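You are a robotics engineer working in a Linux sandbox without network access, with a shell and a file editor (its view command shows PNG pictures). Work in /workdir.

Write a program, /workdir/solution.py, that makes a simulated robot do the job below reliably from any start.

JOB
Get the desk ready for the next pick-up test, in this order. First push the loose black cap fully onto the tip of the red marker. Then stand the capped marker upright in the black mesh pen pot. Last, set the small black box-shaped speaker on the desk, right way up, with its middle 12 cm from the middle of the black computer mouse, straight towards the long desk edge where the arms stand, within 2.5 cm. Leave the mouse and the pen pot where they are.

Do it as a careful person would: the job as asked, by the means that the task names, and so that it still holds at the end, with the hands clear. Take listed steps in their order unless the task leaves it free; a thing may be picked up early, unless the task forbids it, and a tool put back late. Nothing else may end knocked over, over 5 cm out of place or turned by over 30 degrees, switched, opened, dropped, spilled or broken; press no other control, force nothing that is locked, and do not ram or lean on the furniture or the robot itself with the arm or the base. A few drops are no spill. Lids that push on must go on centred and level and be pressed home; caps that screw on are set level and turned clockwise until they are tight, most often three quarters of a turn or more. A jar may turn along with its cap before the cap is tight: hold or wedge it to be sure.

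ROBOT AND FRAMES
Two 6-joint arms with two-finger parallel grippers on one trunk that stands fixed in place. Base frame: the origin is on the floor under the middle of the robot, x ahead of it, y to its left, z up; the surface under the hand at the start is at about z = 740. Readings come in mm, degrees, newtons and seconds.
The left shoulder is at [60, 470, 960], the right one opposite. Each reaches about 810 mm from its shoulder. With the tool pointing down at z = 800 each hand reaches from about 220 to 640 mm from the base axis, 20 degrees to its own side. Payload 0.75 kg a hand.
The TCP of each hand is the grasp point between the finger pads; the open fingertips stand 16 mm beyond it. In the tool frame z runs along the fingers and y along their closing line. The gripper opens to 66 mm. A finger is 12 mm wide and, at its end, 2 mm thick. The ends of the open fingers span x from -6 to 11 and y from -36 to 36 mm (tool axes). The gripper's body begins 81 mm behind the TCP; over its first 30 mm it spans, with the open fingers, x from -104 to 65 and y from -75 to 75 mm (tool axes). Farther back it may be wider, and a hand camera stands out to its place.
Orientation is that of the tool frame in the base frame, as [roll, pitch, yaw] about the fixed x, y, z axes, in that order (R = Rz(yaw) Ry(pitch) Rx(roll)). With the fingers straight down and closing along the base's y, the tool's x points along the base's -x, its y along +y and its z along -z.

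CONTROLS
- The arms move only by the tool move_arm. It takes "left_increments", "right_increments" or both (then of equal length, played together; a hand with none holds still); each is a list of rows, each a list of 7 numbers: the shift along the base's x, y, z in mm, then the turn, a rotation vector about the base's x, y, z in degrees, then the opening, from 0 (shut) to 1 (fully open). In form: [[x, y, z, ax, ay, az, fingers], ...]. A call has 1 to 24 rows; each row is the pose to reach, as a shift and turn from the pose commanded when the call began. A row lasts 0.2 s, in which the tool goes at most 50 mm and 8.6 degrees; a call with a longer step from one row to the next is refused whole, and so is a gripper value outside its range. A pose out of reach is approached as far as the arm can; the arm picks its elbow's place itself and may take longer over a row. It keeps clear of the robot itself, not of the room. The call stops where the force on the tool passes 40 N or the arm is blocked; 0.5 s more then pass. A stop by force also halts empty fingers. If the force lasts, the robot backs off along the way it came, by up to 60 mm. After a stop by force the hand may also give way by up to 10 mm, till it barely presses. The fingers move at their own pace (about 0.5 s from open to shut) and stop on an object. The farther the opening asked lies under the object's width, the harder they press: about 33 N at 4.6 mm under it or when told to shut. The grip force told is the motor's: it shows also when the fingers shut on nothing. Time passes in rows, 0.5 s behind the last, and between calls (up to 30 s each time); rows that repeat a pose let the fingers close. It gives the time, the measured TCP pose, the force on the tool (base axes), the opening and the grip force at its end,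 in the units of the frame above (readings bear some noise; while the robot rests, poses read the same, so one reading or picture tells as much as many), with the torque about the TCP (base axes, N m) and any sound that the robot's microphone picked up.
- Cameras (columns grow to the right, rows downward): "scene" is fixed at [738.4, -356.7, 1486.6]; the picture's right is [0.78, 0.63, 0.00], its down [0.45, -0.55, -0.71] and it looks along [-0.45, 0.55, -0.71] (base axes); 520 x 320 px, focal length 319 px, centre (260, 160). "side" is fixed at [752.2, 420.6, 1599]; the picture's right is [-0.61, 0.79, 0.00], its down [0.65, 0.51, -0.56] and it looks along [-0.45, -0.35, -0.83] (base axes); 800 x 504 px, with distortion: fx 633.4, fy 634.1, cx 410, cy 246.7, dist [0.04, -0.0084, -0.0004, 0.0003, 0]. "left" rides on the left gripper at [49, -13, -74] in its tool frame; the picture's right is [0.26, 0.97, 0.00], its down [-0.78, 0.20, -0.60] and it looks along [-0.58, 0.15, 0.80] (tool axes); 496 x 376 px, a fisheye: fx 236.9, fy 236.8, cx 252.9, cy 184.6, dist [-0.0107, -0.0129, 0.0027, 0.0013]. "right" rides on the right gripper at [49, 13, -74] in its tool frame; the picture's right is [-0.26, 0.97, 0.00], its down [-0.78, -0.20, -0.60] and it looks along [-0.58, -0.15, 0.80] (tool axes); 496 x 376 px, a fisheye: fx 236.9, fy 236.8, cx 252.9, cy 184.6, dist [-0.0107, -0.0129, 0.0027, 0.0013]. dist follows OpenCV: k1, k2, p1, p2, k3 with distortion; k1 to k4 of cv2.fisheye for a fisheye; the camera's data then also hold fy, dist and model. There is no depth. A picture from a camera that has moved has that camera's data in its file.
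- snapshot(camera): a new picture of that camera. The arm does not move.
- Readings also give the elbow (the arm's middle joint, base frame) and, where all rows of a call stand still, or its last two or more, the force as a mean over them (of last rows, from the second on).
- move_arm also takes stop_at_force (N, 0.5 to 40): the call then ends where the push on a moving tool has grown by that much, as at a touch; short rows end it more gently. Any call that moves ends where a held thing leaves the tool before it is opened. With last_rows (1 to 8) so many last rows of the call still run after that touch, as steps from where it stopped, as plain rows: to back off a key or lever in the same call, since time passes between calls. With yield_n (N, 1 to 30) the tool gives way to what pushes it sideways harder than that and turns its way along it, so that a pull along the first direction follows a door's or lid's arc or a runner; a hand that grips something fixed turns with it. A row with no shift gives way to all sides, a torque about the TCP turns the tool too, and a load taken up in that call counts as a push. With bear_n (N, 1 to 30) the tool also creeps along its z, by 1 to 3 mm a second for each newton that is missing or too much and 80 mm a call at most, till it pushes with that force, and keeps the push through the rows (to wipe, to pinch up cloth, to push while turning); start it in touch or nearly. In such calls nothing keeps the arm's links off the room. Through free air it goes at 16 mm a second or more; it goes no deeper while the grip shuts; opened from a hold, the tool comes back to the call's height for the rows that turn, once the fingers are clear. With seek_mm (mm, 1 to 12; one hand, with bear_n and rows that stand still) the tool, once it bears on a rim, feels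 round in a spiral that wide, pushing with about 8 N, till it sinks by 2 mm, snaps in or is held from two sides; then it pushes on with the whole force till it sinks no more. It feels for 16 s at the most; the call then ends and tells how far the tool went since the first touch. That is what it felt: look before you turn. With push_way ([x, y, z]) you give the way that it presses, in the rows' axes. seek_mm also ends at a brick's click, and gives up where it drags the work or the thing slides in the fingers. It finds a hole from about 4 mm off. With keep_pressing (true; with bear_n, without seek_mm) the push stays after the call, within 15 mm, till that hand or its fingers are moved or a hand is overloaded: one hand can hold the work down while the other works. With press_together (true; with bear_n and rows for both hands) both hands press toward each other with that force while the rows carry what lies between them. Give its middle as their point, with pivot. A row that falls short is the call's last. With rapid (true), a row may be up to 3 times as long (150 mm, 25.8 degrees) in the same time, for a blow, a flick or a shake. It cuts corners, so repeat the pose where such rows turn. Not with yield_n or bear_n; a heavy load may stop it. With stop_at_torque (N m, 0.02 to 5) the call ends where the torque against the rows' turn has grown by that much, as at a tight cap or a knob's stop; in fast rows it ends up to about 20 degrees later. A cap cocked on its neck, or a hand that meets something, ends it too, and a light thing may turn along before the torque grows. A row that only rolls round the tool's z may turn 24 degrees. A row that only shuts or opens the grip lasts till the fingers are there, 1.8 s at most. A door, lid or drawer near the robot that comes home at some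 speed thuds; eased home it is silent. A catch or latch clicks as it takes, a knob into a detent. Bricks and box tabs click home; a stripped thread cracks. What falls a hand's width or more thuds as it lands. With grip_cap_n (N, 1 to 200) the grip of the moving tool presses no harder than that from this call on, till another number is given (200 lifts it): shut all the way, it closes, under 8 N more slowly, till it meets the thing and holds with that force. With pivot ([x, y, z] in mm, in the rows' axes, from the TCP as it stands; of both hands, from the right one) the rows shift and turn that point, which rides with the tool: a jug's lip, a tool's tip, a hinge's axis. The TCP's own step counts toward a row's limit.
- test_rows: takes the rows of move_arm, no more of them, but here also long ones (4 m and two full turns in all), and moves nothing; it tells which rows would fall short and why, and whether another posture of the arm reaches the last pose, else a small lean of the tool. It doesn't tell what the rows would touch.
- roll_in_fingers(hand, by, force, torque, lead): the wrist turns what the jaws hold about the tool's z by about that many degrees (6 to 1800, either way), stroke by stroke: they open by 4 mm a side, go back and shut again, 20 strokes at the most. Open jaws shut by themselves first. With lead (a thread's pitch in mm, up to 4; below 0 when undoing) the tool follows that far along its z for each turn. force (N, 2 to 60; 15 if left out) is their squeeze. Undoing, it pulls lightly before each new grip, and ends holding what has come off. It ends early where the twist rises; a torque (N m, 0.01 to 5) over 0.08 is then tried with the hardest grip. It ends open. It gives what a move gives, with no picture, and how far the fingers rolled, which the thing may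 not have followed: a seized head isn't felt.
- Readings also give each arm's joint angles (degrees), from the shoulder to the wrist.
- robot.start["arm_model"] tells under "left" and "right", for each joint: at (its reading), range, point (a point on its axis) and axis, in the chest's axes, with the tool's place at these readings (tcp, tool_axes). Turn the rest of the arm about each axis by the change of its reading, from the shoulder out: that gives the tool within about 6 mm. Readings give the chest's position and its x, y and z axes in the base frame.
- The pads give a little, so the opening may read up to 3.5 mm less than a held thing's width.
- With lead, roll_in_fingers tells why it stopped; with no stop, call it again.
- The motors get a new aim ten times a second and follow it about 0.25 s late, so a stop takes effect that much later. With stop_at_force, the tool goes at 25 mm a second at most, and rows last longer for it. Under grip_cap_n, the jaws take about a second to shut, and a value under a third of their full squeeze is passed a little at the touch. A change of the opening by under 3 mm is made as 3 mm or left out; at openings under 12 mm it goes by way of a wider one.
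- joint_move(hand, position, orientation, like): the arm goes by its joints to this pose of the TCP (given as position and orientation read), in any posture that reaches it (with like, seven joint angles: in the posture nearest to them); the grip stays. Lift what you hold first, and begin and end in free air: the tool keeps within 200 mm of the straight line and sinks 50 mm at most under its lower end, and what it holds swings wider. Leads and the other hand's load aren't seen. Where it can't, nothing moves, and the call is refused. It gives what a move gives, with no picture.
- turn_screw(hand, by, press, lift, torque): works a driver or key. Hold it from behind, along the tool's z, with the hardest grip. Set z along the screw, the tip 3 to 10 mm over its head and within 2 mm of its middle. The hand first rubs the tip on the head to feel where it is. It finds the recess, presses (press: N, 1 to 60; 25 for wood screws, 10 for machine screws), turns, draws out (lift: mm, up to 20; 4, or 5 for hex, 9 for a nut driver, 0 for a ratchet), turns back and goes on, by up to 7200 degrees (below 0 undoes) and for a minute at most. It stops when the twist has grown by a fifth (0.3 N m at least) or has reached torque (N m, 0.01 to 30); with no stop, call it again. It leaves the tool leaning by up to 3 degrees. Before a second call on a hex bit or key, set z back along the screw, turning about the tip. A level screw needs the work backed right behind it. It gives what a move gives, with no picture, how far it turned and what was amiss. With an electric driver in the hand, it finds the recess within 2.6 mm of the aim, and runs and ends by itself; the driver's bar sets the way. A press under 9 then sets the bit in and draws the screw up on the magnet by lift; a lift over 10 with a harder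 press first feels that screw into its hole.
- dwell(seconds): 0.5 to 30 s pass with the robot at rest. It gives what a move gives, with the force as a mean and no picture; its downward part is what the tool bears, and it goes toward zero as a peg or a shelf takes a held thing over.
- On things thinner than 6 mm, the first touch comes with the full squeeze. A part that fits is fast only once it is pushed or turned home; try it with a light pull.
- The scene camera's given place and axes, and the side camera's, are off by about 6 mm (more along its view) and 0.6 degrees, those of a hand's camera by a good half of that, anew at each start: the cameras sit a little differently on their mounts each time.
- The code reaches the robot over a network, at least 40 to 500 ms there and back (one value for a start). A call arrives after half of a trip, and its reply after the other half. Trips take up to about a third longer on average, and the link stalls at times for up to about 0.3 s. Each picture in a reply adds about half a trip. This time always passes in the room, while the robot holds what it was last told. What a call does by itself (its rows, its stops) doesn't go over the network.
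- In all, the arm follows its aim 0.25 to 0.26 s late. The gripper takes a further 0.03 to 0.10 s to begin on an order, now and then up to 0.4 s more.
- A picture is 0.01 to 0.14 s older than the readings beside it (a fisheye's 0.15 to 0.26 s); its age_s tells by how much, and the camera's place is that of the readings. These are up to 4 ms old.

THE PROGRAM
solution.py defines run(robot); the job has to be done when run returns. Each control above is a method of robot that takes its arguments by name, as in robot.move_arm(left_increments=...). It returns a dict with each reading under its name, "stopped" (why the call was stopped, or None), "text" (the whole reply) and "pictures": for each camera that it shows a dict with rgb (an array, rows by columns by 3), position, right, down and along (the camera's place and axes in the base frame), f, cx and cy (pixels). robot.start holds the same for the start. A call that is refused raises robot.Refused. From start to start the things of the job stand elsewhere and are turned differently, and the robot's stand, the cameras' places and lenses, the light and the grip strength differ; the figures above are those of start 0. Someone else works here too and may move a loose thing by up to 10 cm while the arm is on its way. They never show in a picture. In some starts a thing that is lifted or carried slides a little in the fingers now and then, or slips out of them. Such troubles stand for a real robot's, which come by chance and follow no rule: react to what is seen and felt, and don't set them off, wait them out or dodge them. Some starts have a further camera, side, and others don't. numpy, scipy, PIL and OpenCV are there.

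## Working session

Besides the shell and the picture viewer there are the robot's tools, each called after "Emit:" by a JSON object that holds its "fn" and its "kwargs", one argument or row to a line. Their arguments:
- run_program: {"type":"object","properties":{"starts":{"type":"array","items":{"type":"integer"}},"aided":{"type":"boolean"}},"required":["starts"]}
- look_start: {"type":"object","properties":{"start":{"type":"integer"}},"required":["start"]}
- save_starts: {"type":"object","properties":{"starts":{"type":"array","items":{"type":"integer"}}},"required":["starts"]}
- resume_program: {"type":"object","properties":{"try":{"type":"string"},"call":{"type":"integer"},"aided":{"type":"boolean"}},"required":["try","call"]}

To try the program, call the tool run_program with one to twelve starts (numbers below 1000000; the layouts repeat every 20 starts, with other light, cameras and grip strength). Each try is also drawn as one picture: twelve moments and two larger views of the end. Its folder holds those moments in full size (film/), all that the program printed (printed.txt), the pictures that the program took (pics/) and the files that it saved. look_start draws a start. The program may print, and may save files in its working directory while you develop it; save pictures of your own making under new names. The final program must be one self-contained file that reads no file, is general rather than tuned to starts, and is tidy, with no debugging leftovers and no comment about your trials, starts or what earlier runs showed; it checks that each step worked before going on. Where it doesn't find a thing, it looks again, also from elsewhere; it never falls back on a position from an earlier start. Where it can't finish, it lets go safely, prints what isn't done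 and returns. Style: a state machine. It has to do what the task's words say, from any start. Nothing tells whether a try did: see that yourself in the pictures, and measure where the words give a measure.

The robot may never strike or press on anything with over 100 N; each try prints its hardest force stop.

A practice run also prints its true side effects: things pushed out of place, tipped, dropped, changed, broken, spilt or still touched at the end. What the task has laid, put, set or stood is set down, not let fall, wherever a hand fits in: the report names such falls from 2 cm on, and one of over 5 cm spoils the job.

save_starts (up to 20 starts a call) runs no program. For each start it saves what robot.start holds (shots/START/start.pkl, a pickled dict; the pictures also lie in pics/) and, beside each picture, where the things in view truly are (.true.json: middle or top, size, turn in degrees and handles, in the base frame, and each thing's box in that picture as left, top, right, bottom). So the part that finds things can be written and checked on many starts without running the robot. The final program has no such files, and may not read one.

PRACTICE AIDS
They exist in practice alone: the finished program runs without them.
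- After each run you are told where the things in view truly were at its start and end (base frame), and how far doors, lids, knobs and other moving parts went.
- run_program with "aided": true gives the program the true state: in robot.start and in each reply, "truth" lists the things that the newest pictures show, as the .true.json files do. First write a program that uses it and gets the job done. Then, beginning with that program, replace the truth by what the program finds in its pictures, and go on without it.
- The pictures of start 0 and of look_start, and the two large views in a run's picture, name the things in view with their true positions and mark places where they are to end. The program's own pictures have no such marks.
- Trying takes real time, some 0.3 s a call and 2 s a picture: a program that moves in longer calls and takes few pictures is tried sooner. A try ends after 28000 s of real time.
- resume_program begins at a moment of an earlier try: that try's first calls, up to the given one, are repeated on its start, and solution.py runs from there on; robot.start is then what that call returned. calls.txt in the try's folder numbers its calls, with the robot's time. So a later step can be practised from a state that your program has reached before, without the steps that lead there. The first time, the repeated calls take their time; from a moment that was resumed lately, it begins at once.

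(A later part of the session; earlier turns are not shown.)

```bash
cd /workdir; cat src/d_arm.py
```

```text
# ---------------------------------------------------------------- arms

FULL_OPENING = 66.0
PLATFORM_EDGE, PLATFORM_TOP = 190.0, 860.0
PAD = np.array([2.5, 0, 0])     # middle line of the finger pads, in the tool's axes
PINCH = PAD + 10 * Z            # the point about which a held thing swings
FINGERTIP = 16.4
HAND_CAMERA = np.array([49.0, 0, -74])
FIRST_GAP = 30.0                # between the tip and the cap where the hands meet


def finger_spheres():
    """Spheres (x, y, z, radius) that fill one finger; y counts from its pad."""
    spheres = []
    for z in (14, 9, 3, -4, -12, -21, -31, -42, -54, -66):
        low, high = -2.3 - 0.3 * (17 - z), 7.4 + 0.2 * (17 - z)
        thickness = min(1.5 + (0.42 if z > -25 else 0.66) * (17 - z), 44)
        radius = np.clip(thickness / 2, 2.5, 12)
        for x in np.linspace(low + radius, high - radius, 3 if z > 0 else 2):
            spheres += [(x, y, z, radius) for y in {radius, max(radius, thickness - radius)}]
    return np.array(spheres)


FINGER_SPHERES = finger_spheres()
HAND_SPHERES = np.array(
    [(x, y, -95, 22) for x in (-5, 15) for y in (-56, -28, 0, 28, 56)]
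    + [(-80, 0, -108, 30), (-42, 0, -120, 20), (52, -14, -82, 19), (52, 14, -82, 19), (45, 0, -108, 22),
       (0, 0, -135, 36), (0, 0, -170, 38), (0, 0, -205, 40)], float)


class Trouble(Exception):
    """A step did not go as planned; the desk has to be looked at again."""


@dataclass(eq=False)
class Held:
    """A thing in the fingers: the axes and origin of its outline, in the tool's axes."""
    shape: Shape
    axes: np.ndarray
    origin: np.ndarray
    as_taken: 'Held' = None
    DOUBT = np.array([4, 0.6, 2.5, 5, 0.8])    # of the values that `moved` takes

    def moved(self, values):
        """Axes and origin after a shift (3 values) and a turn (2) between the pads, which close along y."""
        ways = self.axes.T if abs(self.axes[1, 1]) > 0.5 else self.axes.T[[1, 0, 2]]
        twist = turn(values[..., 3:5] @ ways[1:])
        return twist @ self.axes, PINCH + apply(twist, self.origin - PINCH) + values[..., :3] @ ways

    def tool_pose(self, axes, origin):
        """Where the tool is when the thing has a pose."""
        axes = axes @ self.axes.T
        return origin - axes @ self.origin, axes

    def fit_for_capping(self):
        """Whether the marker or the cap still points out of the fingers, and is held at a good place."""
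        behind = (self.origin - PAD - 12 * Z) @ self.axes[:, 0]
        least, most = (CAP_DEPTH + 6, 75) if self.shape is MARKER else (18, CAP_LENGTH - 3)
        return least < behind < most and self.axes[2, 0] > 0.2

    def spheres(self):
        if self.shape.name == 'speaker':
            centres, radius = grid([-0.5, 0.5], [-0.5, 0.5], [0, 1]) * np.subtract(self.shape.size, 20) + 10 * Z, 12
        else:
            front = CAP_LENGTH - CAP_DEPTH if self.shape is CAPPED else 0
            back = CAP_LENGTH if self.shape.name == 'cap' else MARKER_LENGTH
            centres, radius = grid(np.linspace(front - 5, 5 - back, int(back / 8)), [0], [0]), 7
        return np.insert(centres @ self.axes.T + self.origin, 3, radius, axis=1)


class Arm:
    """One arm: its kinematics, its latest readings and what it was last told."""
    SLACK = np.array([0.15, 1.0, 0.42, 0.15, 0.18, 0.1])    # what friction holds back of each joint's command
    STIFFNESS = np.array([175, 180, 380, 68, 110, 30])      # N m per radian
    LIGHT = [0, 3, 4, 5]    # the joints of least friction
    ELBOW_OFFSET = 11.3
    STRETCHED = 64      # elbow reading under which the arm is nearly straight

    def __init__(self, name, start):
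        model = start['arm_model'][name]
        points = np.array(model['point'])
        self.name, self.side = name, 1 if name == 'left' else -1
        self.shoulder = points[1] + start['chest position'][2] * Z
        self.upper, self.fore = norm(points[3] - points[1]), norm(points[5] - points[3])
        self.hand = norm(np.array(model['tcp']) - points[5])
        self.grip, self.held = 1.0, None
        self.skew = np.zeros(3)     # from the hand's axes as read to the true ones
        self.read(start)
        self.restart()
        axes, eye = camera_pose(start['pictures'][name])
        self.camera = self.axes.T @ axes, (eye - self.position) @ self.axes     # in the tool's axes

    def read(self, reply):
        self.position = np.array(reply[self.name + '_position'], float)
        self.axes = Rotation.from_euler('xyz', reply[self.name + '_orientation'], degrees=True).as_matrix()
        self.opening, self.force = reply[self.name + '_opening'], reply[self.name + '_wrist_force']
        self.joints = self.solve(self.position, self.axes)

    def restart(self):
        """Take the measured pose as the commanded one."""
        self.command, self.sag, self.slack = self.joints, np.zeros(6), np.zeros(6)

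    def links(self, joints):
        """Elbow, wrist, TCP and tool axes."""
        q = np.moveaxis(joints, -1, 0)
        swing = about(Z, q[0])
        forearm = swing @ about(Y, q[1] + q[2])
        axes = forearm @ about(Z, q[3]) @ about(Y, q[4]) @ about(Z, q[5])
        elbow = self.shoulder + self.upper * (swing @ about(Y, q[1] + self.ELBOW_OFFSET))[..., 2]
        wrist = elbow + self.fore * forearm[..., 2]
        return elbow, wrist, wrist + self.hand * axes[..., 2], axes

    def solve(self, position, axes):
        """Joint angles for tool poses; out of reach, the elbow comes out straight."""
        x, y, z = np.moveaxis(position - self.hand * axes[..., 2] - self.shoulder, -1, 0)
        bend = np.arccos(np.clip((x * x + y * y + z * z - self.upper ** 2 - self.fore ** 2)
                                 / (2 * self.upper * self.fore), -1, 1))
        lean = np.arctan2(np.hypot(x, y), z) - np.arctan2(self.fore * np.sin(bend),
                                                          self.upper + self.fore * np.cos(bend))
        swing, lean, bend = np.degrees([np.arctan2(y, x), lean, bend])
        m = inverse(about(Z, swing) @ about(Y, lean + bend)) @ axes
        wrist = np.degrees([np.arctan2(m[..., 1, 2], m[..., 0, 2]), np.arccos(np.clip(m[..., 2, 2], -1, 1)),
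                            np.arctan2(m[..., 2, 1], -m[..., 2, 0])])
        return np.stack([swing, lean - self.ELBOW_OFFSET, bend + self.ELBOW_OFFSET, *wrist], -1)

    @staticmethod
    def strain(joints):
        """How awkward postures are: under 1 is easy, infinite is not to be taken."""
        q = np.moveaxis(joints, -1, 0)
        cost = ((np.maximum(70 - q[2], 0) / 15) ** 2 + (np.maximum(q[2] - 130, 0) / 12) ** 2
                + (q[3] / 120) ** 4 + ((q[4] - 70) / 45) ** 4 + (q[5] / 155) ** 6)
        allowed = ((q[1] > -90) & (q[1] < 68) & (q[2] > 30) & (q[2] < 160) & (abs(q[3]) < 160)
                   & (q[4] > 14) & (q[4] < 121) & (abs(q[5]) < 166))
        return np.where(allowed, cost, np.inf)

    def eased(self, path):
        """The path, stepped wherever the shoulder and elbow of a stretched arm would turn against each other.

        Their friction would then read as a force that stops the arm; the one that raises the hand goes first.
        """
        points, nudge = [], np.array([0, 0.05, 0.05, 0, 0, 0])
        for start, end in zip([self.joints, *path], path):
            change = end - start
            if change[1] * change[2] >= 0 or min(start[2], end[2]) > self.STRETCHED:
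                points.append(end)
                continue
            stairs = np.linspace(start, end, int(abs(change[2]) / 4) + 2)
            for a, b in zip(stairs, stairs[1:]):
                top = np.where(nudge, np.minimum(a, b), (a + b) / 2)
                points += [a - nudge, top - 2 * nudge, top - nudge, b]
        return points

    def jacobian(self, point):
        """Shift of a point that rides with the tool (mm), and turn (degrees), per degree of each joint."""
        _, _, positions, axes = self.links(self.joints + 0.01 * np.vstack([np.zeros(6), np.eye(6)]))
        points = positions + apply(axes, (point - positions[0]) @ axes[0])
        return np.hstack([points[1:] - points[0], turn_vector(axes[1:] @ axes[0].T)]).T / 0.01

    def solve_lightly(self, position, axes, lever):
        """Joint angles that take a point of the tool where it is in a near pose, by the light joints alone."""
        weights, joints = np.repeat([1, 0.25], 3), self.joints.copy()
        slopes = self.jacobian(self.position + self.axes @ lever)[:, self.LIGHT] * weights[:, None]
        for _ in range(3):
            _, _, now, now_axes = self.links(joints)
            error = np.append(position - now + (axes - now_axes) @ lever, turn_vector(axes @ now_axes.T))
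            joints[self.LIGHT] += np.linalg.lstsq(slopes, error * weights, rcond=0.003)[0]
        return joints

    def lean_for(self, force, point):
        """How far the joints must be told beyond where they are, to push with a force at a point."""
        torques = np.degrees(self.jacobian(point)[:3]).T @ force / 1000
        return np.degrees(torques / self.STIFFNESS)

    def spheres(self, joints=None, opening=None, loaded=True):
        """Centres and radii of spheres that fill the fingers, the hand, the arm and what it holds."""
        elbow, wrist, position, axes = self.links(self.joints if joints is None else joints)
        finger = FINGER_SPHERES + [0, (self.opening if opening is None else opening) / 2, 0, 0]
        load = [self.held.spheres()] if self.held and loaded else []
        local = np.vstack([finger, finger * [1, -1, 1, 1], *load, HAND_SPHERES])
        steps = np.linspace(0, 1, 7)[1:, None]
        centres = [local[:, :3] @ inverse(axes) + position[..., None, :],
                   wrist[..., None, :] + steps * (elbow - wrist)[..., None, :],
                   elbow[..., None, :] + steps * (self.shoulder - elbow)[..., None, :]]
        return np.concatenate(centres, -2), np.append(local[:, 3], np.full(12, 42))

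    def as_read(self, axes):
        """The axes to be read when the hand truly has the given ones."""
        return turn(-self.skew) @ axes

    def lookout(self, ahead, aside):
        """A pose from which the hand's camera looks down on a point of the desk, `aside` to its own side."""
        target = np.array([ahead, self.side * aside, self.shoulder[2]])
        outward = unit(target - self.shoulder)
        return target - 200 * outward + (DESK + 260 - target[2]) * Z, frame(-outward, np.cross(Z, outward))

    def carried(self, axes, origin):
        """A pose in the tool's axes, in the base frame as read."""
        return self.axes @ axes, self.position + apply(self.axes, origin)


def gap_between(first, second):
    """The least gap between two sets of spheres; of the many small ones, every third is taken."""
    (a, a_radii), (b, b_radii) = [(centres[..., keep, :], radii[keep]) for centres, radii in (first, second)
                                  for keep in [(radii > 15) | (np.arange(len(radii)) % 3 == 0)]]
    return (norm(a[..., :, None, :] - b[..., None, :, :]) - a_radii[:, None] - b_radii).min((-1, -2))


def gap_to_room(spheres, things):
    """The least gap from spheres to the things and the robot's platform, and from the large ones to the desk."""
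    centres, radii = spheres
    platform = np.maximum(centres[..., 0] - PLATFORM_EDGE, centres[..., 2] - PLATFORM_TOP)
    gaps = [platform[..., :-6] - radii[:-6], (centres[..., 2] - DESK - radii)[..., radii > 15]]
    gaps += [thing.distance(centres) - radii for thing in things]
    return np.min([gap.min(-1) for gap in gaps], axis=0)


def crowding(gap):
    """What a gap to the surroundings costs."""
    return np.where(gap > 3, (np.maximum(24 - gap, 0) / 8) ** 2, np.inf)


class Body:
    """Moves the arms, making up for their joints' friction and sag."""
    FIRM_PUSH = 18      # an upward force that the joints' friction does not explain

    def __init__(self, robot):
        self.robot = robot
        self.arms = [Arm(name, robot.start) for name in ('left', 'right')]
        self.heard, self.moves = '', 0

    def other(self, arm):
        return self.arms[arm is self.arms[0]]

    def send(self, rows, ends=None):
        """One call, with the joint commands it ends at; raises Trouble where it is stopped or a held thing is gone."""
        arguments = {arm.name + '_increments': np.asarray(table, float).tolist() for arm, table in rows.items()}
        reply = self.robot.move_arm(**arguments)
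        self.moves += 1
        self.heard += str(reply.get('heard') or '')
        trouble = reply['stopped']
        for arm in self.arms:
            arm.read(reply)
            arm.command = (ends or {}).get(arm, arm.command)
            if arm in rows and reply['stopped']:
                arm.restart()
            elif any(key.startswith(f'{arm.name} hand out of reach') for key in reply):
                arm.command = arm.joints + arm.sag + arm.slack      # the robot has cut the command short
            if arm.held and arm.opening < 0.45 * arm.held.shape.size[1]:
                trouble = f'the {arm.held.shape.name} has slipped out of the {arm.name} hand'
                arm.held = None
        if trouble:
            raise Trouble(trouble)

    def command(self, targets):
        """Send joint commands, one list for each arm and all equally long, in rows short enough."""
        tables = {arm: np.vstack([arm.command, joints]) for arm, joints in targets.items()}
        cuts = 1
        for arm, table in tables.items():
            _, _, positions, axes = arm.links(table)
            cuts = np.maximum(cuts, np.ceil(np.maximum(norm(np.diff(positions, axis=0)) / 44,
                                                       norm(turn_vector(axes[1:] @ inverse(axes[:-1]))) / 7.8)))
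        tables = {arm: np.vstack([np.linspace(a, b, int(cut) + 1)[1:] for a, b, cut in zip(table, table[1:], cuts)])
                  for arm, table in tables.items()}
        for first in range(0, int(cuts.sum()), 24):
            rows, ends = {}, {}
            for arm, table in tables.items():
                _, _, positions, axes = arm.links(np.vstack([arm.command, table[first:first + 24]]))
                rows[arm] = np.insert(np.hstack([positions[1:] - positions[0], turn_vector(axes[1:] @ axes[0].T)]),
                                      6, arm.grip, axis=1)
                ends[arm] = table[first:first + 24][-1]
            self.send(rows, ends)

    def follow(self, arm, path, free=True):
        """Take the joints along a path; in free air, learn from where they end how the arm sags."""
        start, slacks = arm.joints, [arm.slack]
        path = np.vstack([*arm.eased(path), path[-1]])
        for step in np.diff(np.vstack([start, path]), axis=0):
            slacks.append(np.where(abs(step) > 0.02, np.sign(step) * arm.SLACK, slacks[-1]))
        self.command({arm: path + arm.sag + slacks[1:]})
        lag = arm.command - arm.joints
        arm.slack = np.where(abs(arm.joints - start) > 0.12, slacks[-1], np.clip(lag - arm.sag, -arm.SLACK, arm.SLACK))
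        if free and arm.force[2] > self.FIRM_PUSH:
            raise Trouble(f'something is under the {arm.name} hand')
        if free:
            arm.sag = lag - arm.slack

    def glide(self, arm, position, axes, step=25, free=True):
        """Move the tool in a straight line."""
        twist = turn_vector(axes @ arm.axes.T)
        count = int(max(norm(position - arm.position) / step, norm(twist) / 6)) + 1
        parts = np.linspace(0, 1, count + 1)[1:, None]
        path = arm.solve(arm.position + parts * (position - arm.position), turn(parts * twist) @ arm.axes)
        if abs(np.diff(np.vstack([arm.joints, path]), axis=0)).max() > 60:
            raise Trouble(f'the {arm.name} wrist cannot follow a straight move')
        self.follow(arm, path, free)

    def settle(self, arm, position, axes, within, lever=np.zeros(3)):
        """Correct what is left, at a point of the tool, with the joints of least friction if they will do."""
        weights = np.array([1, 1, 1, 0.8, 0.8, 0.8])
        for leeway in (0, 0, 0, 1, 2.5, 3.5, 4.5, 5.5):
            point = arm.position + arm.axes @ lever
            error = np.append(position + axes @ lever - point, turn_vector(axes @ arm.axes.T))
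            if max(norm(error[:3]), norm(error[3:])) < within + leeway:
                return
            slopes = arm.jacobian(point)
            for used in ([0, 3, 4, 5], [0, 2, 3, 4, 5], [0, 1, 2, 3, 4, 5]):
                step = np.zeros(6)
                step[used] = np.linalg.lstsq(slopes[:, used] * weights[:, None], error * weights, rcond=None)[0]
                rest = error - slopes @ step
                if norm(rest[:3]) < 0.6 * within and norm(rest[3:]) < 0.7:
                    break
            if norm(error[:3]) > 30 or abs(step).max() > 15:
                raise Trouble(f'the {arm.name} hand does not get to its place')
            self.follow(arm, [arm.joints + step])

    def reach(self, arm, position, axes, within=1.3, step=25, lever=np.zeros(3)):
        self.glide(arm, position, axes, step)
        self.settle(arm, position, axes, within, lever)

    def travel(self, arm, position, axes, things):
        """Go by the joints to a pose, lifting the hand on the way as far as the things need it."""
        goal = arm.solve(position, axes)
        other = self.other(arm).spheres()
        best = None
        for lift, fold in sorted(grid((0, 4, 8, 13, 20, 32, 45), (0, -12, 15, -25, 30)), key=norm):
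            raised = np.array([0, -lift, fold, 0, 0, 0])
            corners = [arm.joints, arm.joints + raised, goal + raised, goal] if raised.any() else [arm.joints, goal]
            if fold and not all(45 < corner[2] < 150 for corner in corners[1:3]):
                continue
            path = np.vstack([np.linspace(a, b, int(np.max(abs(b - a) / [3, 3, 4, 6, 6, 7])) + 2)[1:]
                              for a, b in zip(corners, corners[1:])])
            spheres = arm.spheres(np.vstack([arm.joints, path]), max(arm.opening, arm.grip * FULL_OPENING))
            gaps = np.min([gap_to_room(spheres, things), gap_between(spheres, other),
                           (spheres[0][..., 2] - spheres[1] - DESK).min(-1)], axis=0)
            steps = np.arange(len(gaps))
            needed = np.minimum(35, np.minimum(gaps[0] + 3 * steps, gaps[-1] + 3 * steps[::-1]) - 4)
            spare = (gaps - needed).min()
            if best is None or spare > best[0]:
                best = spare, path
            if spare >= 0:
                break
        if best[0] < -22:
            raise Trouble(f'there is no free way for the {arm.name} hand')
        self.follow(arm, best[1])

    def touch_down(self, arm, position, axes):
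        """Lower the tool lightly past a pose till the desk bears it; gives the height at which it does.

        Well above the pose, only a large lag or force counts as a touch: a small one may be the joints' friction.
        """
        for depth in np.arange(position[2] - arm.position[2] + 5, 19, 4):
            before = arm.position[2]
            self.glide(arm, position - depth * Z, axes, step=6, free=False)
            above, stalled = arm.position[2] - position[2], before - arm.position[2] < 1.5 or depth > 9
            felt = above < 9 and (arm.force[2] > 6.5 or depth > 5)
            lag = np.clip(6 - depth / 2, 3, 6) if felt else 14
            if stalled and (above + depth > lag or arm.force[2] > self.FIRM_PUSH):
                return arm.position[2]
        raise Trouble(f'the {arm.name} hand has not met the desk')

    def rest(self):
        """Let the joints stop creeping, and read them anew."""
        self.send({arm: [[0, 0, 0, 0, 0, 0, arm.grip]] for arm in self.arms})

    def open(self, arm, opening):
        arm.grip, arm.held = min(opening / FULL_OPENING, 1.0), None
        self.send({arm: [[0, 0, 0, 0, 0, 0, arm.grip]] * 2})

    def shut(self, arm):
        arm.grip = 0.0
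        self.send({arm: np.zeros((6, 7))})
```

```bash
cd /workdir; cat src/e_eyes.py
```

```text
# ---------------------------------------------------------------- looking

class Eyes:
    """Finds things with all cameras, and keeps a map of where the desk is bare."""
    CELL = 10
    CELLS = grid(np.arange(150, 900, CELL), np.arange(-700, 800, CELL), [DESK]).reshape(75, 150, 3)

    def __init__(self, body):
        self.body = body
        self.hands = {arm.name: arm for arm in body.arms}
        self.cameras = [name for name in ('scene', 'side', 'left', 'right') if name in body.robot.start['pictures']]
        self.errors = {name: np.zeros(6) for name in self.cameras if name not in self.hands}
        self.bare = np.zeros(self.CELLS.shape[:2], bool)
        self.free = np.zeros(self.bare.shape)
        self.views, self.found, self.light = {}, {}, None       # of the last survey

    def calibrate(self, arm, picture):
        """Find where the hand's camera truly sits, from its view of the open fingers."""
        sight = Sight(View(picture, *arm.carried(*arm.camera)), finger_outline,
                      lambda v: (np.broadcast_to(arm.axes, v.shape + (3,)), arm.position - v @ arm.axes.T))
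        doubt = np.zeros(3), 12 * np.eye(3)
        mount, _ = fit([sight], *doubt, search([sight], *doubt), (3, 2, 1, 1))
        if sight.score(mount) > 0.3:
            arm.camera = arm.camera[0], arm.camera[1] + mount

    def view(self, camera, picture=None, loaded=True, masked=None):
        """A camera's view, with the arms masked out, and what they hold too if `loaded`."""
        picture = picture or self.body.robot.snapshot(camera=camera)['pictures'][camera]
        own = self.hands.get(camera)
        if own:
            view = View(picture, *own.carried(*own.camera), own.position, own.skew, 3.0)
        else:
            axes, eye = camera_pose(picture)
            view = View(picture, axes, eye + self.errors[camera][:3], skew=self.errors[camera][3:])
        for arm in masked or self.body.arms:
            centres, radii = arm.spheres(loaded=loaded)
            view.hide(centres, radii + (0.5 if arm is own else 8))
        return view

    @staticmethod
    def sightings(view, shapes):
        """All places where the shapes fit one view, but for those on a thing found before."""
        taken = np.zeros_like(view.open)
        found = []
        for name in dict.fromkeys(shape.name for shape in shapes):
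            seen = []
            for thing in best_first(thing for shape in shapes if shape.name == name
                                    for thing in find(view, shape) if thing.score > shape.least):
                pixels = view.project(placed(view, thing.shape.outline, *view.unskew(*thing.pose(), thing.skew))[0])
                if view.read(taken, (pixels + pixels.mean(0)) / 2).mean() < 0.6 or thing.shape.colour == RED:
                    seen.append((thing, pixels))
            if seen:
                cv2.fillConvexPoly(taken, cv2.convexHull(seen[0][1].round().astype(np.int32)), 1)
            found += [thing for thing, _ in seen]
        return found

    def survey(self, shapes, pictures=None):
        """The things that the cameras agree on, by name, each with the sum of its sightings' scores."""
        views = self.views = {camera: self.view(camera, pictures and pictures[camera]) for camera in self.cameras}
        found = {camera: self.sightings(view, shapes) for camera, view in views.items()}
        groups = {}
        for camera, things in found.items():
            for thing in things:
                group = {other: next((t for t in found[other] if t.near(thing, 45 + 10 * views[other].doubt, 25)), None)
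                         for other in found}
                group = {other: t for other, t in {**group, camera: thing}.items() if t}
                score = sum(t.score - 0.6 * t.shape.least for t in group.values())
                if score > groups.get(thing.shape.name, (0.4 * thing.shape.least + 0.17,))[0]:
                    groups[thing.shape.name] = score, group
        self.found = self.adjust(views, groups) if groups else {}
        self.map_desk()
        return {name: thing if thing.shape.front is None else self.facing(thing) for name, thing in self.found.items()}

    def facing(self, thing):
        """The speaker or a fallen cap, turned to face the way that its shiny cone or its red end is seen to."""
        shape, votes = thing.shape, 0
        patch = grid(*[np.linspace(-0.27, 0.27, 9)] * 3) * (1 - abs(shape.front))
        for view in self.views.values():
            seen = refine(view, thing, 8)
            axes, base = view.unskew(about(Z, seen.heading), seen.base, seen.skew)
            for way in (1, -1):
                points = base + ((patch + (way * shape.front + Z) / 2) * shape.size) @ axes.T
                pixels = view.project(points)
                if (seen.score > 0.5 and way * unit(view.eye - points[0]) @ axes @ shape.front > 0.3
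                        and view.read(view.open, pixels).min() > 0.9):
                    mark = (view.read(view.maps[RED], pixels).mean() / 0.15 if shape is FALLEN_CAP
                            else view.read(view.light, pixels).std() / 0.065)
                    votes += way * min(mark - 1, 1)
        if votes >= 0:
            return thing
        opposite = {SPEAKER: OVERTURNED, OVERTURNED: SPEAKER}.get(shape, shape)
        return replace(thing, shape=opposite, heading=thing.heading + 180)

    def adjust(self, views, groups):
        """Place the things, and correct the cameras, so that all lines of sight meet."""
        cameras = list(views)
        middles = np.array([[0, 0, min(next(iter(group.values())).shape.size[2] / 2, 30)]
                            for _, group in groups.values()])
        rays = [(row, cameras.index(camera), views[camera].unskew(np.eye(3), thing.base + middles[row], thing.skew)[1])
                for row, (_, group) in enumerate(groups.values()) for camera, thing in group.items()]
        doubts = np.array([[6.0] * 3 + [3.0] * 3 if camera in self.hands else [7.0] * 3 + [0.55] * 3
                           for camera in cameras])
        known = np.array([self.errors.get(camera, np.zeros(6)) for camera in cameras])

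        def split(values):
            return values[:doubts.size].reshape(-1, 6), np.insert(values[doubts.size:].reshape(-1, 2), 2, DESK, axis=1)

        def residuals(values):
            errors, bases = split(values)
            misses = []
            for row, index, seen in rays:
                view = views[cameras[index]]
                point = view.unskew(np.eye(3), bases[row] + middles[row] - errors[index, :3],
                                    view.skew + errors[index, 3:])[1]
                miss = np.cross(unit(seen - view.eye), point - view.eye) / 1.5
                misses.append(miss / (1 + dot(miss, miss) / 9) ** 0.35)
            return np.append((known + errors) / doubts, misses)

        first = [np.median([thing.xy for thing in group.values()], axis=0) for _, group in groups.values()]
        errors, bases = split(least_squares(residuals, np.append(0 * doubts, first), max_nfev=40).x)
        for camera, error in zip(cameras, errors):
            if camera in self.errors and len(groups) > 2:
                self.errors[camera] = self.errors[camera] + error
        things = {}
        for base, (name, (score, group)) in zip(bases, groups.items()):
            camera = max(group, key=lambda c: group[c].score + (c in self.errors))
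            heading = group[camera].heading + (views[camera].skew + errors[cameras.index(camera), 3:]
                                               - group[camera].skew)[2]
            things[name] = Thing(group[camera].shape, base, heading, score)
        return things

    def map_desk(self):
        """Note for each cell of the desk how far the nearest dark or unseen one is; small things do not count."""
        seen, self.light = np.zeros((2, *self.bare.shape), bool)
        for view in self.views.values():
            if not view.fisheye:
                pixels = view.project(view.unskew(np.eye(3), self.CELLS, view.skew)[1])
                dark = cv2.dilate(view.maps[BLACK], np.ones((3, 3))) >= 0.45
                seen |= view.read(view.open, pixels) > 0.9
                self.light |= view.read(view.open * ~dark, pixels) > 0.9
        self.bare = self.light | (self.bare & ~seen)
        for name in {'marker', 'cap', 'speaker'} & set(self.found):
            self.bare |= self.found[name].distance(self.CELLS) < self.found[name].shape.size[2] + 10
        self.free = self.CELL * cv2.distanceTransform(np.uint8(np.pad(self.bare, 1)), cv2.DIST_L2, 3)[1:-1, 1:-1]

    def gone(self, thing):
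        """Whether the last survey has shown bare desk where a large dark thing was."""
        return self.light[norm(self.CELLS[..., :2] - thing.xy) < 22].mean() > 0.8

    def room_at(self, points):
        """How far the desk is bare around points."""
        return View.read(self.free, (points[..., 1::-1] - self.CELLS[0, 0, 1::-1]) / self.CELL)

    def red_in(self, pot):
        """Whether the last survey's pictures show red within the pot."""
        inside = pot.base + np.vstack([disc_z(0, POT_RADIUS), disc_z(POT_HEIGHT, POT_RADIUS)])
        areas = []
        for view in self.views.values():
            pixels = view.project(view.unskew(np.eye(3), inside, view.skew)[1])
            mask = cv2.fillConvexPoly(np.zeros_like(view.open), cv2.convexHull(pixels.round().astype(np.int32)), 1)
            areas.append((mask * view.maps[RED]).sum() * (norm(pot.base - view.eye) / view.focal[0]) ** 2)
        return max(areas) > 60

    def in_fingers(self, arm, held, guesses):
        """Score and values of a thing's fit between the fingers, for each guess of its drop and their doubt."""
        sight = Sight(self.view(arm.name, loaded=False), held.shape.outline, lambda v: arm.carried(*held.moved(v)))
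        priors = [(np.array([0, 0, -drop, 0, 0]), np.diag(doubt ** 2)) for drop, doubt in guesses]
        fits = [fit([sight], *prior, search([sight], *prior), (2.5, 2, 1.5, 1))[0] for prior in priors]
        return [(sight.score(values), values) for values in fits]

    def check_hold(self, arm):
        """See how a held thing sits in the fingers, where it may have slid a little since it was taken."""
        taken, wide = arm.held.as_taken or arm.held, Held.DOUBT * [2, 1.5, 3, 4, 2]
        best = 0.22 if taken.shape.name == 'speaker' else 0.36
        for score, values in self.in_fingers(arm, taken, [(0, Held.DOUBT), (0, wide)]):
            score -= 0.015 * dot(values / wide, values / wide)
            if score > best and abs(values[3]) < 40:
                arm.held, best = Held(taken.shape, *taken.moved(values), taken), score + 0.06

    def left_behind(self, arm, held, rise):
        """Whether a thing has stayed on the desk, while the hand that let go of it has risen."""
        fits = self.in_fingers(arm, held, [(drop, np.array([4, 4, 1.2, 3, 3])) for drop in (0, rise)])
        risen, stayed = [score - 0.02 * (values[0] / 4) ** 2 for score, values in fits]
        return risen < max(stayed, 0.2)

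    def close_look(self, arm, thing, within):
        """The thing as the hand's camera showed it in the last survey, from near by, or None."""
        seen, name = refine(self.views[arm.name], thing, within), thing.shape.name
        confirmed = name in self.found and self.found[name].near(seen, 25, 25)
        if seen.score < (0.2 if name == 'pot' else 0.27 if confirmed else 0.5):
            return None
        arm.skew = seen.skew
        return seen
```

```bash
cd /workdir; cat src/h_job.py
```

```text
# ---------------------------------------------------------------- the job

SPEAKER_OFFSET = np.array([-120.0, 0])      # from the mouse, towards the desk's edge at the robot
LOOKOUTS = [(480, 110), (600, 40), (400, 20), (560, 220)]
FARTHEST_MOVE = 140     # of a thing that someone else shifts
MOST_TROUBLES, MOST_PICKS = 14, 24


@dataclass
class Route:
    """How a thing gets into a hand: `arm` takes it, and sets it down for the `takers` if there are any."""
    cost: float
    name: str
    arm: Arm
    grips: Grips
    takers: list = None


class Job:
    """The state machine: each state is a method that gives the next one, or None at the end."""

    def __init__(self, robot):
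        self.robot = robot
        self.mishaps = Trouble, robot.Refused, ValueError, cv2.error
        self.body = Body(robot)
        self.arms = self.body.arms
        self.eyes = Eyes(self.body)
        self.random = np.random.default_rng(0)
        self.things, self.picks = {}, []
        self.lost = set()       # the names of things that have been moved, it is not yet known where to
        self.misses = []        # the arms and grips with which a pick has failed
        self.troubles = Counter()   # by the state in which they came
        self.looked = 0         # the number of moves made when the desk was last seen
        self.join = None        # while the cap is being put on
        self.relay = None       # an arm that is to set its load down, and the arms that are to take it
        self.deliveries = 0     # how often the speaker has been set down before the mouse
        self.capped = self.stood = self.placed = False

    def run(self):
        state = self.begin
        while state:
            try:
                state = state()
            except self.mishaps as trouble:
                print(f'{state.__name__}: {trouble}')
                self.troubles[state.__name__] += 1
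                hopeful = sum(self.troubles.values()) < MOST_TROUBLES and len(self.picks) < MOST_PICKS
                state = self.recover if hopeful else self.give_up
        steps = {'capping the marker': self.capped, 'standing the marker in the pot': self.stood,
                 'setting the speaker down before the mouse': self.placed}
        undone = [step for step, done in steps.items() if not done]
        print('Not done: ' + '; '.join(undone) if undone else 'The desk is ready.')

    # ---- states

    def begin(self):
        pictures = self.robot.start['pictures']
        for arm in self.arms:
            self.eyes.calibrate(arm, pictures[arm.name])
        self.things = self.eyes.survey(self.on_desk(), pictures)
        return self.survey if self.needed() - set(self.things) else self.choose

    def survey(self):
        """Look at the whole desk, from other places too if need be, and judge what is done."""
        found, doubtful = {}, {}
        for lookout in LOOKOUTS:
            for arm in sorted(self.arms, key=lambda a: not a.held):
                self.withdraw(arm, lookout if lookout[1] > 100 or arm.side > 0 else (lookout[0], 250))
            before = {name: thing.xy for name, thing in self.things.items()}
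            for name, thing in self.eyes.survey(self.on_desk()).items():
                if thing.score > 0.55 or norm(thing.xy - before.get(name, np.inf)) < FARTHEST_MOVE:
                    found[name] = self.note(best_first([thing, found.get(name, thing)])[0])
                else:
                    doubtful[name] = best_first([thing, doubtful.get(name, thing)])[0]
            self.looked = self.body.moves
            if self.capped and not self.holder('marker') and 'pot' in found:
                lying = 'marker' in found and found['marker'].score > 0.7
                self.stood = self.eyes.red_in(found['pot']) and (self.stood or not lying)
            if self.stood:
                self.things.pop('marker', None)
            unsure = any(thing.shape in (FALLEN_CAP, ON_SIDE, ON_END) and thing.score < 0.9 for thing in found.values())
            if self.needed() <= set(found) and not unsure:
                break
        hidden = set(self.things) - self.lost if any(arm.held for arm in self.arms) else set()  # by a waiting hand
        for name in sorted(self.needed() - set(found) - hidden):
            if name not in doubtful:
                raise Trouble(f'the {name} is not in sight')
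            self.note(doubtful[name])
        self.placed = self.stood and self.speaker_in_place()
        return self.choose

    def choose(self):
        if self.relay:
            return self.pass_on
        if not self.capped:
            return self.cap_marker if self.holder('marker') and self.holder('cap') else self.fetch_parts
        if not self.stood:
            return self.stand_marker if self.holder('marker') else self.fetch_marker
        if not self.placed:
            if self.holder('speaker'):
                return self.place_speaker
            return self.fetch_speaker if self.things['speaker'].shape is SPEAKER else self.turn_speaker
        return None

    def fetch_parts(self):
        """Take the next step towards having the marker in one hand and the cap in the other."""
        plans = []
        for holder, capper in (self.arms, self.arms[::-1]):
            if self.holder('marker') in (None, holder) and self.holder('cap') in (None, capper):
                plans.append([self.route(name, [arm], sequel) for name, arm, sequel in (
                    ('marker', holder, lambda arm, held: 0),
                    ('cap', capper, lambda arm, held: self.standing(arm, with_cap_on(held)).cost)) if not arm.held])
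        routes = min(plans, key=lambda plan: sum(route.cost for route in plan))
        return self.take(min(routes, key=lambda route: not route.takers))

    def fetch_marker(self):
        return self.take(self.route('marker', self.arms, lambda arm, held: self.standing(arm, held).cost))

    def fetch_speaker(self):
        return self.take(self.route('speaker', self.arms, lambda arm, held: self.delivery(arm, held).cost))

    def turn_speaker(self):
        """Give a speaker that has fallen over a quarter turn towards upright."""
        route = self.route('speaker', self.arms, lambda arm, held: self.relaying(arm, tipped_up(held), self.arms).cost)
        self.take(route)
        if not route.takers:
            route.arm.held = tipped_up(route.arm.held)
            self.relay = route.arm, self.arms
        return self.choose

    def pass_on(self):
        """Set a thing on bare desk, where it can be taken with a better grip."""
        arm, takers = self.relay
        self.put_aside(arm, takers)
        self.relay = None
        return self.survey

    def cap_marker(self):
        body, holder, capper = self.body, self.holder('marker'), self.holder('cap')
        for arm, patience in ((capper, 3), (holder, 4)):
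            self.eyes.check_hold(arm)
            hopeless = self.troubles['cap_marker'] >= patience * self.picks.count(arm.held.shape.name)
            if hopeless or not arm.held.fit_for_capping():
                self.relay = arm, [arm]
                return self.choose
        holding, _, capping, waiting = plan_meeting(holder, capper, self.others(), self.eyes, self.random)
        if not np.isfinite(holding.cost):
            raise Trouble('the hands cannot meet')
        self.travel(capper, waiting.position, waiting.axes)
        self.travel(holder, holding.position, holding.axes)
        self.glance()
        body.settle(holder, holding.position, holding.axes, within=4)
        self.join = Join(body, self.eyes, holder, capper)
        body.reach(capper, capping.position, capping.axes, within=4)
        self.join.slide_on(self.random)
        self.join.press()
        capper.held = with_cap_on(Held(CAP, *self.join.in_fingers(1, self.join.values)))
        self.capped, self.join = True, None
        body.open(holder, 40)
        body.glide(holder, holder.position - 55 * holder.axes[:, 2], holder.axes)
        self.eyes.check_hold(capper)
        return self.choose

    def stand_marker(self):
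        body, arm = self.body, self.holder('marker')
        self.withdraw(body.other(arm))
        pose = self.standing(arm, arm.held)
        if not np.isfinite(pose.cost):
            self.relay = arm, [body.other(arm)]
            return self.choose
        outward, failures = unit(pose.axes[:, 2] * [1, 1, 0]), self.troubles['stand_marker']
        behind = 125 * Z - 120 * outward + 40 * (-1) ** failures * np.cross(Z, outward)
        nod = max(np.degrees(np.arccos(-pose.axes[2, 2])) - 35, 0)     # brings the pot into the hand camera's view
        self.travel(arm, pose.position + behind, pose.axes @ about(Y, nod))
        self.eyes.check_hold(arm)
        pot = self.look_closely(arm, 'pot', 9, needed=failures < 3)
        pose = self.feasible(self.standing(arm, arm.held, pose.axes), 'pot')
        foot = pose.position + pose.axes @ (arm.held.origin - MARKER_LENGTH * arm.held.axes[:, 0])
        for height in (118, 50):
            body.reach(arm, pose.position + np.append(pot.xy - foot[:2], height), arm.as_read(pose.axes), within=3)
        self.look_closely(arm, 'pot', 6, needed=False)
        pose = self.feasible(self.standing(arm, arm.held, pose.axes), 'pot')
        body.reach(arm, pose.position + 14 * Z, arm.as_read(pose.axes), within=3)
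        self.let_go(arm, pose, 40)
        self.stood = True
        return self.survey

    def place_speaker(self):
        arm = self.holder('speaker')
        pose = self.delivery(arm, arm.held)
        if not np.isfinite(pose.cost):
            self.relay = arm, [self.body.other(arm)]
            return self.choose
        self.deliveries += 1
        self.set_down(arm, pose)
        return self.survey

    def recover(self):
        """Get the hands into free air."""
        for arm in self.arms:
            self.rise(arm)
        return self.survey

    def give_up(self):
        """Set down what the hands hold, as low as can be, and take them away."""
        for arm in self.arms:
            for step in (self.rise, self.put_aside, self.withdraw):
                try:
                    step(arm)
                except self.mishaps as trouble:
                    print(f'give_up: {trouble}')

    # ---- what is where

    def holder(self, name):
        return next((arm for arm in self.arms if arm.held and arm.held.shape.name == name), None)

    def on_desk(self):
        """The shapes that may be on the desk now."""
        parts = [CAPPED] if self.capped else [MARKER, CAP] + [FALLEN_CAP] * bool(self.troubles or 'cap' in self.picks)
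        speaker = [SPEAKER] + [ON_SIDE, ON_END] * ('speaker' in self.picks)
        return [shape for shape in [MOUSE, POT] + speaker + parts if not self.holder(shape.name)]

    def needed(self):
        return {shape.name for shape in self.on_desk()} - ({'marker'} if self.stood else set())

    def note(self, thing):
        """Take over a sighting; a thing that is still where it was keeps the way that it faces."""
        known = self.things.get(thing.shape.name)
        if known and known.near(thing, 30, 30):
            thing.heading = known.heading + wrap(thing.heading - known.heading, thing.shape.period or 360)
        self.things[thing.shape.name] = thing
        self.lost.discard(thing.shape.name)
        return thing

    def speaker_in_place(self):
        speaker, goal = self.things.get('speaker'), self.things['mouse'].xy + SPEAKER_OFFSET
        allowed = min(10 + 2 * self.deliveries, 20)
        return bool(speaker) and speaker.shape is SPEAKER and norm(speaker.xy - goal) < allowed

    def others(self, *names):
        """The things on the desk, but for the named ones; a lost one fills all the room where it may be."""
        things = dict(self.things)
        if self.stood:
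            things['pot'] = replace(things['pot'], shape=FULL_POT)
        for name in self.lost:
            things[name] = replace(things[name], shape=things[name].shape.widened(100))
        return [thing for name, thing in things.items() if name not in names]

    def glance(self):
        """Make sure that nobody has moved a thing while the hands were on their way."""
        if self.looked == self.body.moves:
            return
        self.looked = self.body.moves
        found, moved = self.eyes.survey([thing.shape for thing in self.things.values()]), []
        for name, known in list(self.things.items()):
            distance = norm(found[name].xy - known.xy) if name in found else np.inf
            turned = distance <= 28 and found[name].score > 1 and not known.near(found[name], 30, 60)
            if 28 < distance < FARTHEST_MOVE or (turned and name == 'marker'):
                moved.append(name)
                self.note(found[name])
            elif distance > 28 and name in {'pot', 'mouse'} - self.lost and self.eyes.gone(known):
                moved.append(name)
                self.lost.add(name)
        if moved:
            raise Trouble('moved meanwhile: ' + ', '.join(moved))

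    def look_closely(self, arm, name, within, needed=True):
        """See where a thing is from a hand; the others are taken to be as far from where they were seen."""
        self.glance()
        thing = self.eyes.close_look(arm, self.things[name], within)
        if thing is None and needed:
            raise Trouble(f'the {name} is not where it was')
        thing = thing or self.things[name]
        shift = np.append(np.clip(thing.xy - self.things[name].xy, -15, 15), 0)
        self.things = {key: replace(other, base=other.base + shift) for key, other in self.things.items()}
        self.things[name] = thing
        return thing

    # ---- plans

    @staticmethod
    def feasible(pose, goal):
        if not np.isfinite(pose.cost):
            raise Trouble(f'the hand cannot get at the {goal}')
        return pose

    def standing(self, arm, held, like=None):
        return plan_standing(arm, held, self.things['pot'], self.others('pot', 'marker', 'cap'), like)

    def delivery(self, arm, held):
        return plan_delivery(arm, held, self.things['mouse'].xy + SPEAKER_OFFSET, self.others('speaker'))

    def relaying(self, arm, held, takers):
        return plan_relay(arm, held, takers, self.others(held.shape.name), self.eyes)

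    def route(self, name, arms, sequel):
        """The cheapest way to get a thing into one of some hands, counting the cost of what follows."""
        thing, others = self.things[name], self.others(name)
        routes, sequels = [], {}
        for arm in arms:
            for grips in grip_sets(thing.shape):
                pose = plan_grasp(arm, thing, grips, others)
                following = sequel(arm, pose.held)
                sequels[arm] = min(following, sequels.get(arm, np.inf))
                routes.append(Route(pose.cost + following, name, arm, grips))
        least = min(sequels.values())
        for arm in self.arms:
            cost = plan_grasp(arm, thing, any_grips(thing.shape), others).cost + 6 * bool(arm.held)
            routes.append(Route(cost + least + 7 + 4 * self.picks.count(name), name, arm, any_grips(thing.shape),
                                [taker for taker in arms if sequels[taker] < least + 2]))
        return min(routes, key=lambda route: route.cost + 4 * self.misses.count((route.arm, route.grips)))

    # ---- moves

    def travel(self, arm, position, axes):
        self.glance()
        self.body.travel(arm, position, axes, self.others())

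    def take(self, route):
        arm = self.feasible(route, route.name).arm
        if len(self.picks) >= MOST_PICKS:
            raise Trouble('too many attempts')
        self.put_aside(arm)
        self.withdraw(self.body.other(arm))
        self.misses.append((arm, route.grips))
        self.pick(arm, route.name, route.grips)
        self.misses.pop()
        self.relay = route.takers and (arm, route.takers)
        return self.choose

    def pick(self, arm, name, grips):
        """Close in on a thing, looking at it twice on the way, and lift it."""
        body = self.body
        pose = self.feasible(plan_grasp(arm, self.things[name], grips, self.others(name)), name)
        arm.grip = grips.opening / FULL_OPENING
        self.travel(arm, pose.back(100), arm.as_read(pose.axes))
        for within, distance in zip((9, 6), (55, 22) if name == 'speaker' else (38, 12)):
            thing = self.look_closely(arm, name, within)
            pose = self.feasible(plan_grasp(arm, thing, grips, self.others(name), pose.axes), name)
            body.reach(arm, pose.back(distance), arm.as_read(pose.axes), within=1 + distance / 12)
        axes = arm.as_read(pose.axes)
        if grips.clear > 8:
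            body.reach(arm, pose.position, axes, step=8)
        else:
            body.reach(arm, pose.position + (11 if name == 'speaker' else 6) * Z, axes, step=8)
            if name != 'speaker':
                body.open(arm, 19)
            height = body.touch_down(arm, pose.position - grips.clear * Z, axes)
            if height > pose.position[2] + 11:
                raise Trouble(f'a finger has landed on the {name}')
            position = np.append(pose.position[:2], height + grips.clear + 1)
            body.glide(arm, position, axes)
            if arm.position[2] > position[2] + 4:       # a joint has stuck and then jerked
                body.glide(arm, position, axes, free=False)
        body.shut(arm)
        self.picks.append(name)
        width = thing.shape.size[int(abs(pose.held.axes[1, 1]) > 0.5)]
        if not width - (3.7 if name == 'cap' else 5) < arm.opening < width + 2.5:
            body.open(arm, grips.opening)
            raise Trouble(f'the fingers have not closed properly on the {name}')
        arm.held = pose.held
        del self.things[name]
        body.glide(arm, arm.position + 25 * Z, arm.axes, step=12)

    def put_aside(self, arm, takers=None):
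        """Set what a hand holds on bare desk."""
        if arm.held:
            self.withdraw(self.body.other(arm))
            pose = self.relaying(arm, arm.held, takers or [arm])
            if not np.isfinite(pose.cost):
                pose = self.relaying(arm, arm.held.as_taken or arm.held, self.arms)
            self.set_down(arm, self.feasible(pose, 'bare desk'))

    def set_down(self, arm, pose):
        """Carry a thing to where it would lie in a pose of the tool, however it sits in the fingers by then."""
        shape = pose.held.shape
        axes, origin = pose.axes @ pose.held.axes, pose.position + pose.axes @ pose.held.origin
        self.travel(arm, pose.position + 30 * Z, arm.as_read(pose.axes))
        self.glance()
        self.eyes.check_hold(arm)
        pose = self.feasible(plan_levelling(arm, axes, origin, self.others()), 'desk')
        self.body.reach(arm, pose.position + 16 * Z, arm.as_read(pose.axes), within=2, step=12)
        self.let_go(arm, pose, GRIPS[shape].opening)
        rest = axes @ shape.axes.T
        heading = np.degrees(np.arctan2(rest[1, 0], rest[0, 0]))
        self.things[shape.name] = Thing(shape, origin - rest @ shape.origin, heading)

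    def let_go(self, arm, pose, opening):
        """Lower a held thing till it is borne, open the fingers and draw the hand back."""
        body, axes = self.body, arm.as_read(pose.axes)
        position = np.append(pose.position[:2], body.touch_down(arm, pose.position, axes))
        body.glide(arm, position, axes, free=False)
        if pose.held.shape.name == 'speaker':
            self.work_loose(arm, position, axes)
        body.open(arm, opening)
        body.glide(arm, arm.position - 55 * arm.axes[:, 2] + 5 * Z, arm.axes, step=15)

    def work_loose(self, arm, position, axes):
        """Part the fingers a little, and rock the speaker on the desk for as long as its frame hangs on one."""
        body, held, across = self.body, arm.held, axes[:, 1]
        foot, along = position + axes @ held.origin, np.cross(across, Z)
        rocks = turn([22 * across, -12 * along, 20 * Z, -22 * across, 12 * along, -20 * Z, 12 * across, -12 * across])
        positions, tools = foot + apply(rocks, position - foot), rocks @ axes
        body.open(arm, arm.opening + 13)
        joints = arm.solve(positions, tools)
        free = np.isfinite(arm.strain(joints)) & (gap_to_room(arm.spheres(joints), self.others()) > -2)
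        for rocked, tool in [*zip(positions[free], tools[free]), (position, axes)] * 3:
            for rise in (16, 33):
                body.reach(arm, position + rise * Z, axes, within=3, step=8)
                if not self.eyes.left_behind(arm, held, arm.position[2] - position[2]):
                    break
            else:
                return
            for stage in ((position - 3 * Z, axes), (rocked - 10 * Z, tool), (position, axes)):
                body.glide(arm, *stage, step=8, free=False)
        body.shut(arm)
        arm.held, self.relay = held, (arm, self.arms)
        raise Trouble('the speaker does not come off the finger here')

    def rise(self, arm):
        """Lift a hand till it and its load are clear of the other's, of the desk and of the things on it."""
        join, self.join = self.join, None
        if join:
            join.draw_apart()
        centres, radii = arm.spheres()
        for lift in range(0, 150, 10):
            spheres = centres + lift * Z, radii
            if min(gap_to_room(spheres, self.others()), (spheres[0][:, 2] - radii).min() - DESK) > 20:
                break
        if lift:
            self.body.glide(arm, arm.position + lift * Z, arm.axes, step=15)

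    def withdraw(self, arm, lookout=(480, 330)):
        """Take a hand out of the other's way: up to a lookout, or with its load low over bare desk."""
        pose = plan_waiting(arm, lookout[0] - 190, self.others(), self.eyes) if arm.held else Pose()
        position, axes = (pose.position + 25 * Z, pose.axes) if np.isfinite(pose.cost) else arm.lookout(*lookout)
        if norm(position - arm.position) > 30:
            arm.grip = 0 if arm.held else 1
            self.travel(arm, position, axes)


def run(robot):
    Job(robot).run()
```

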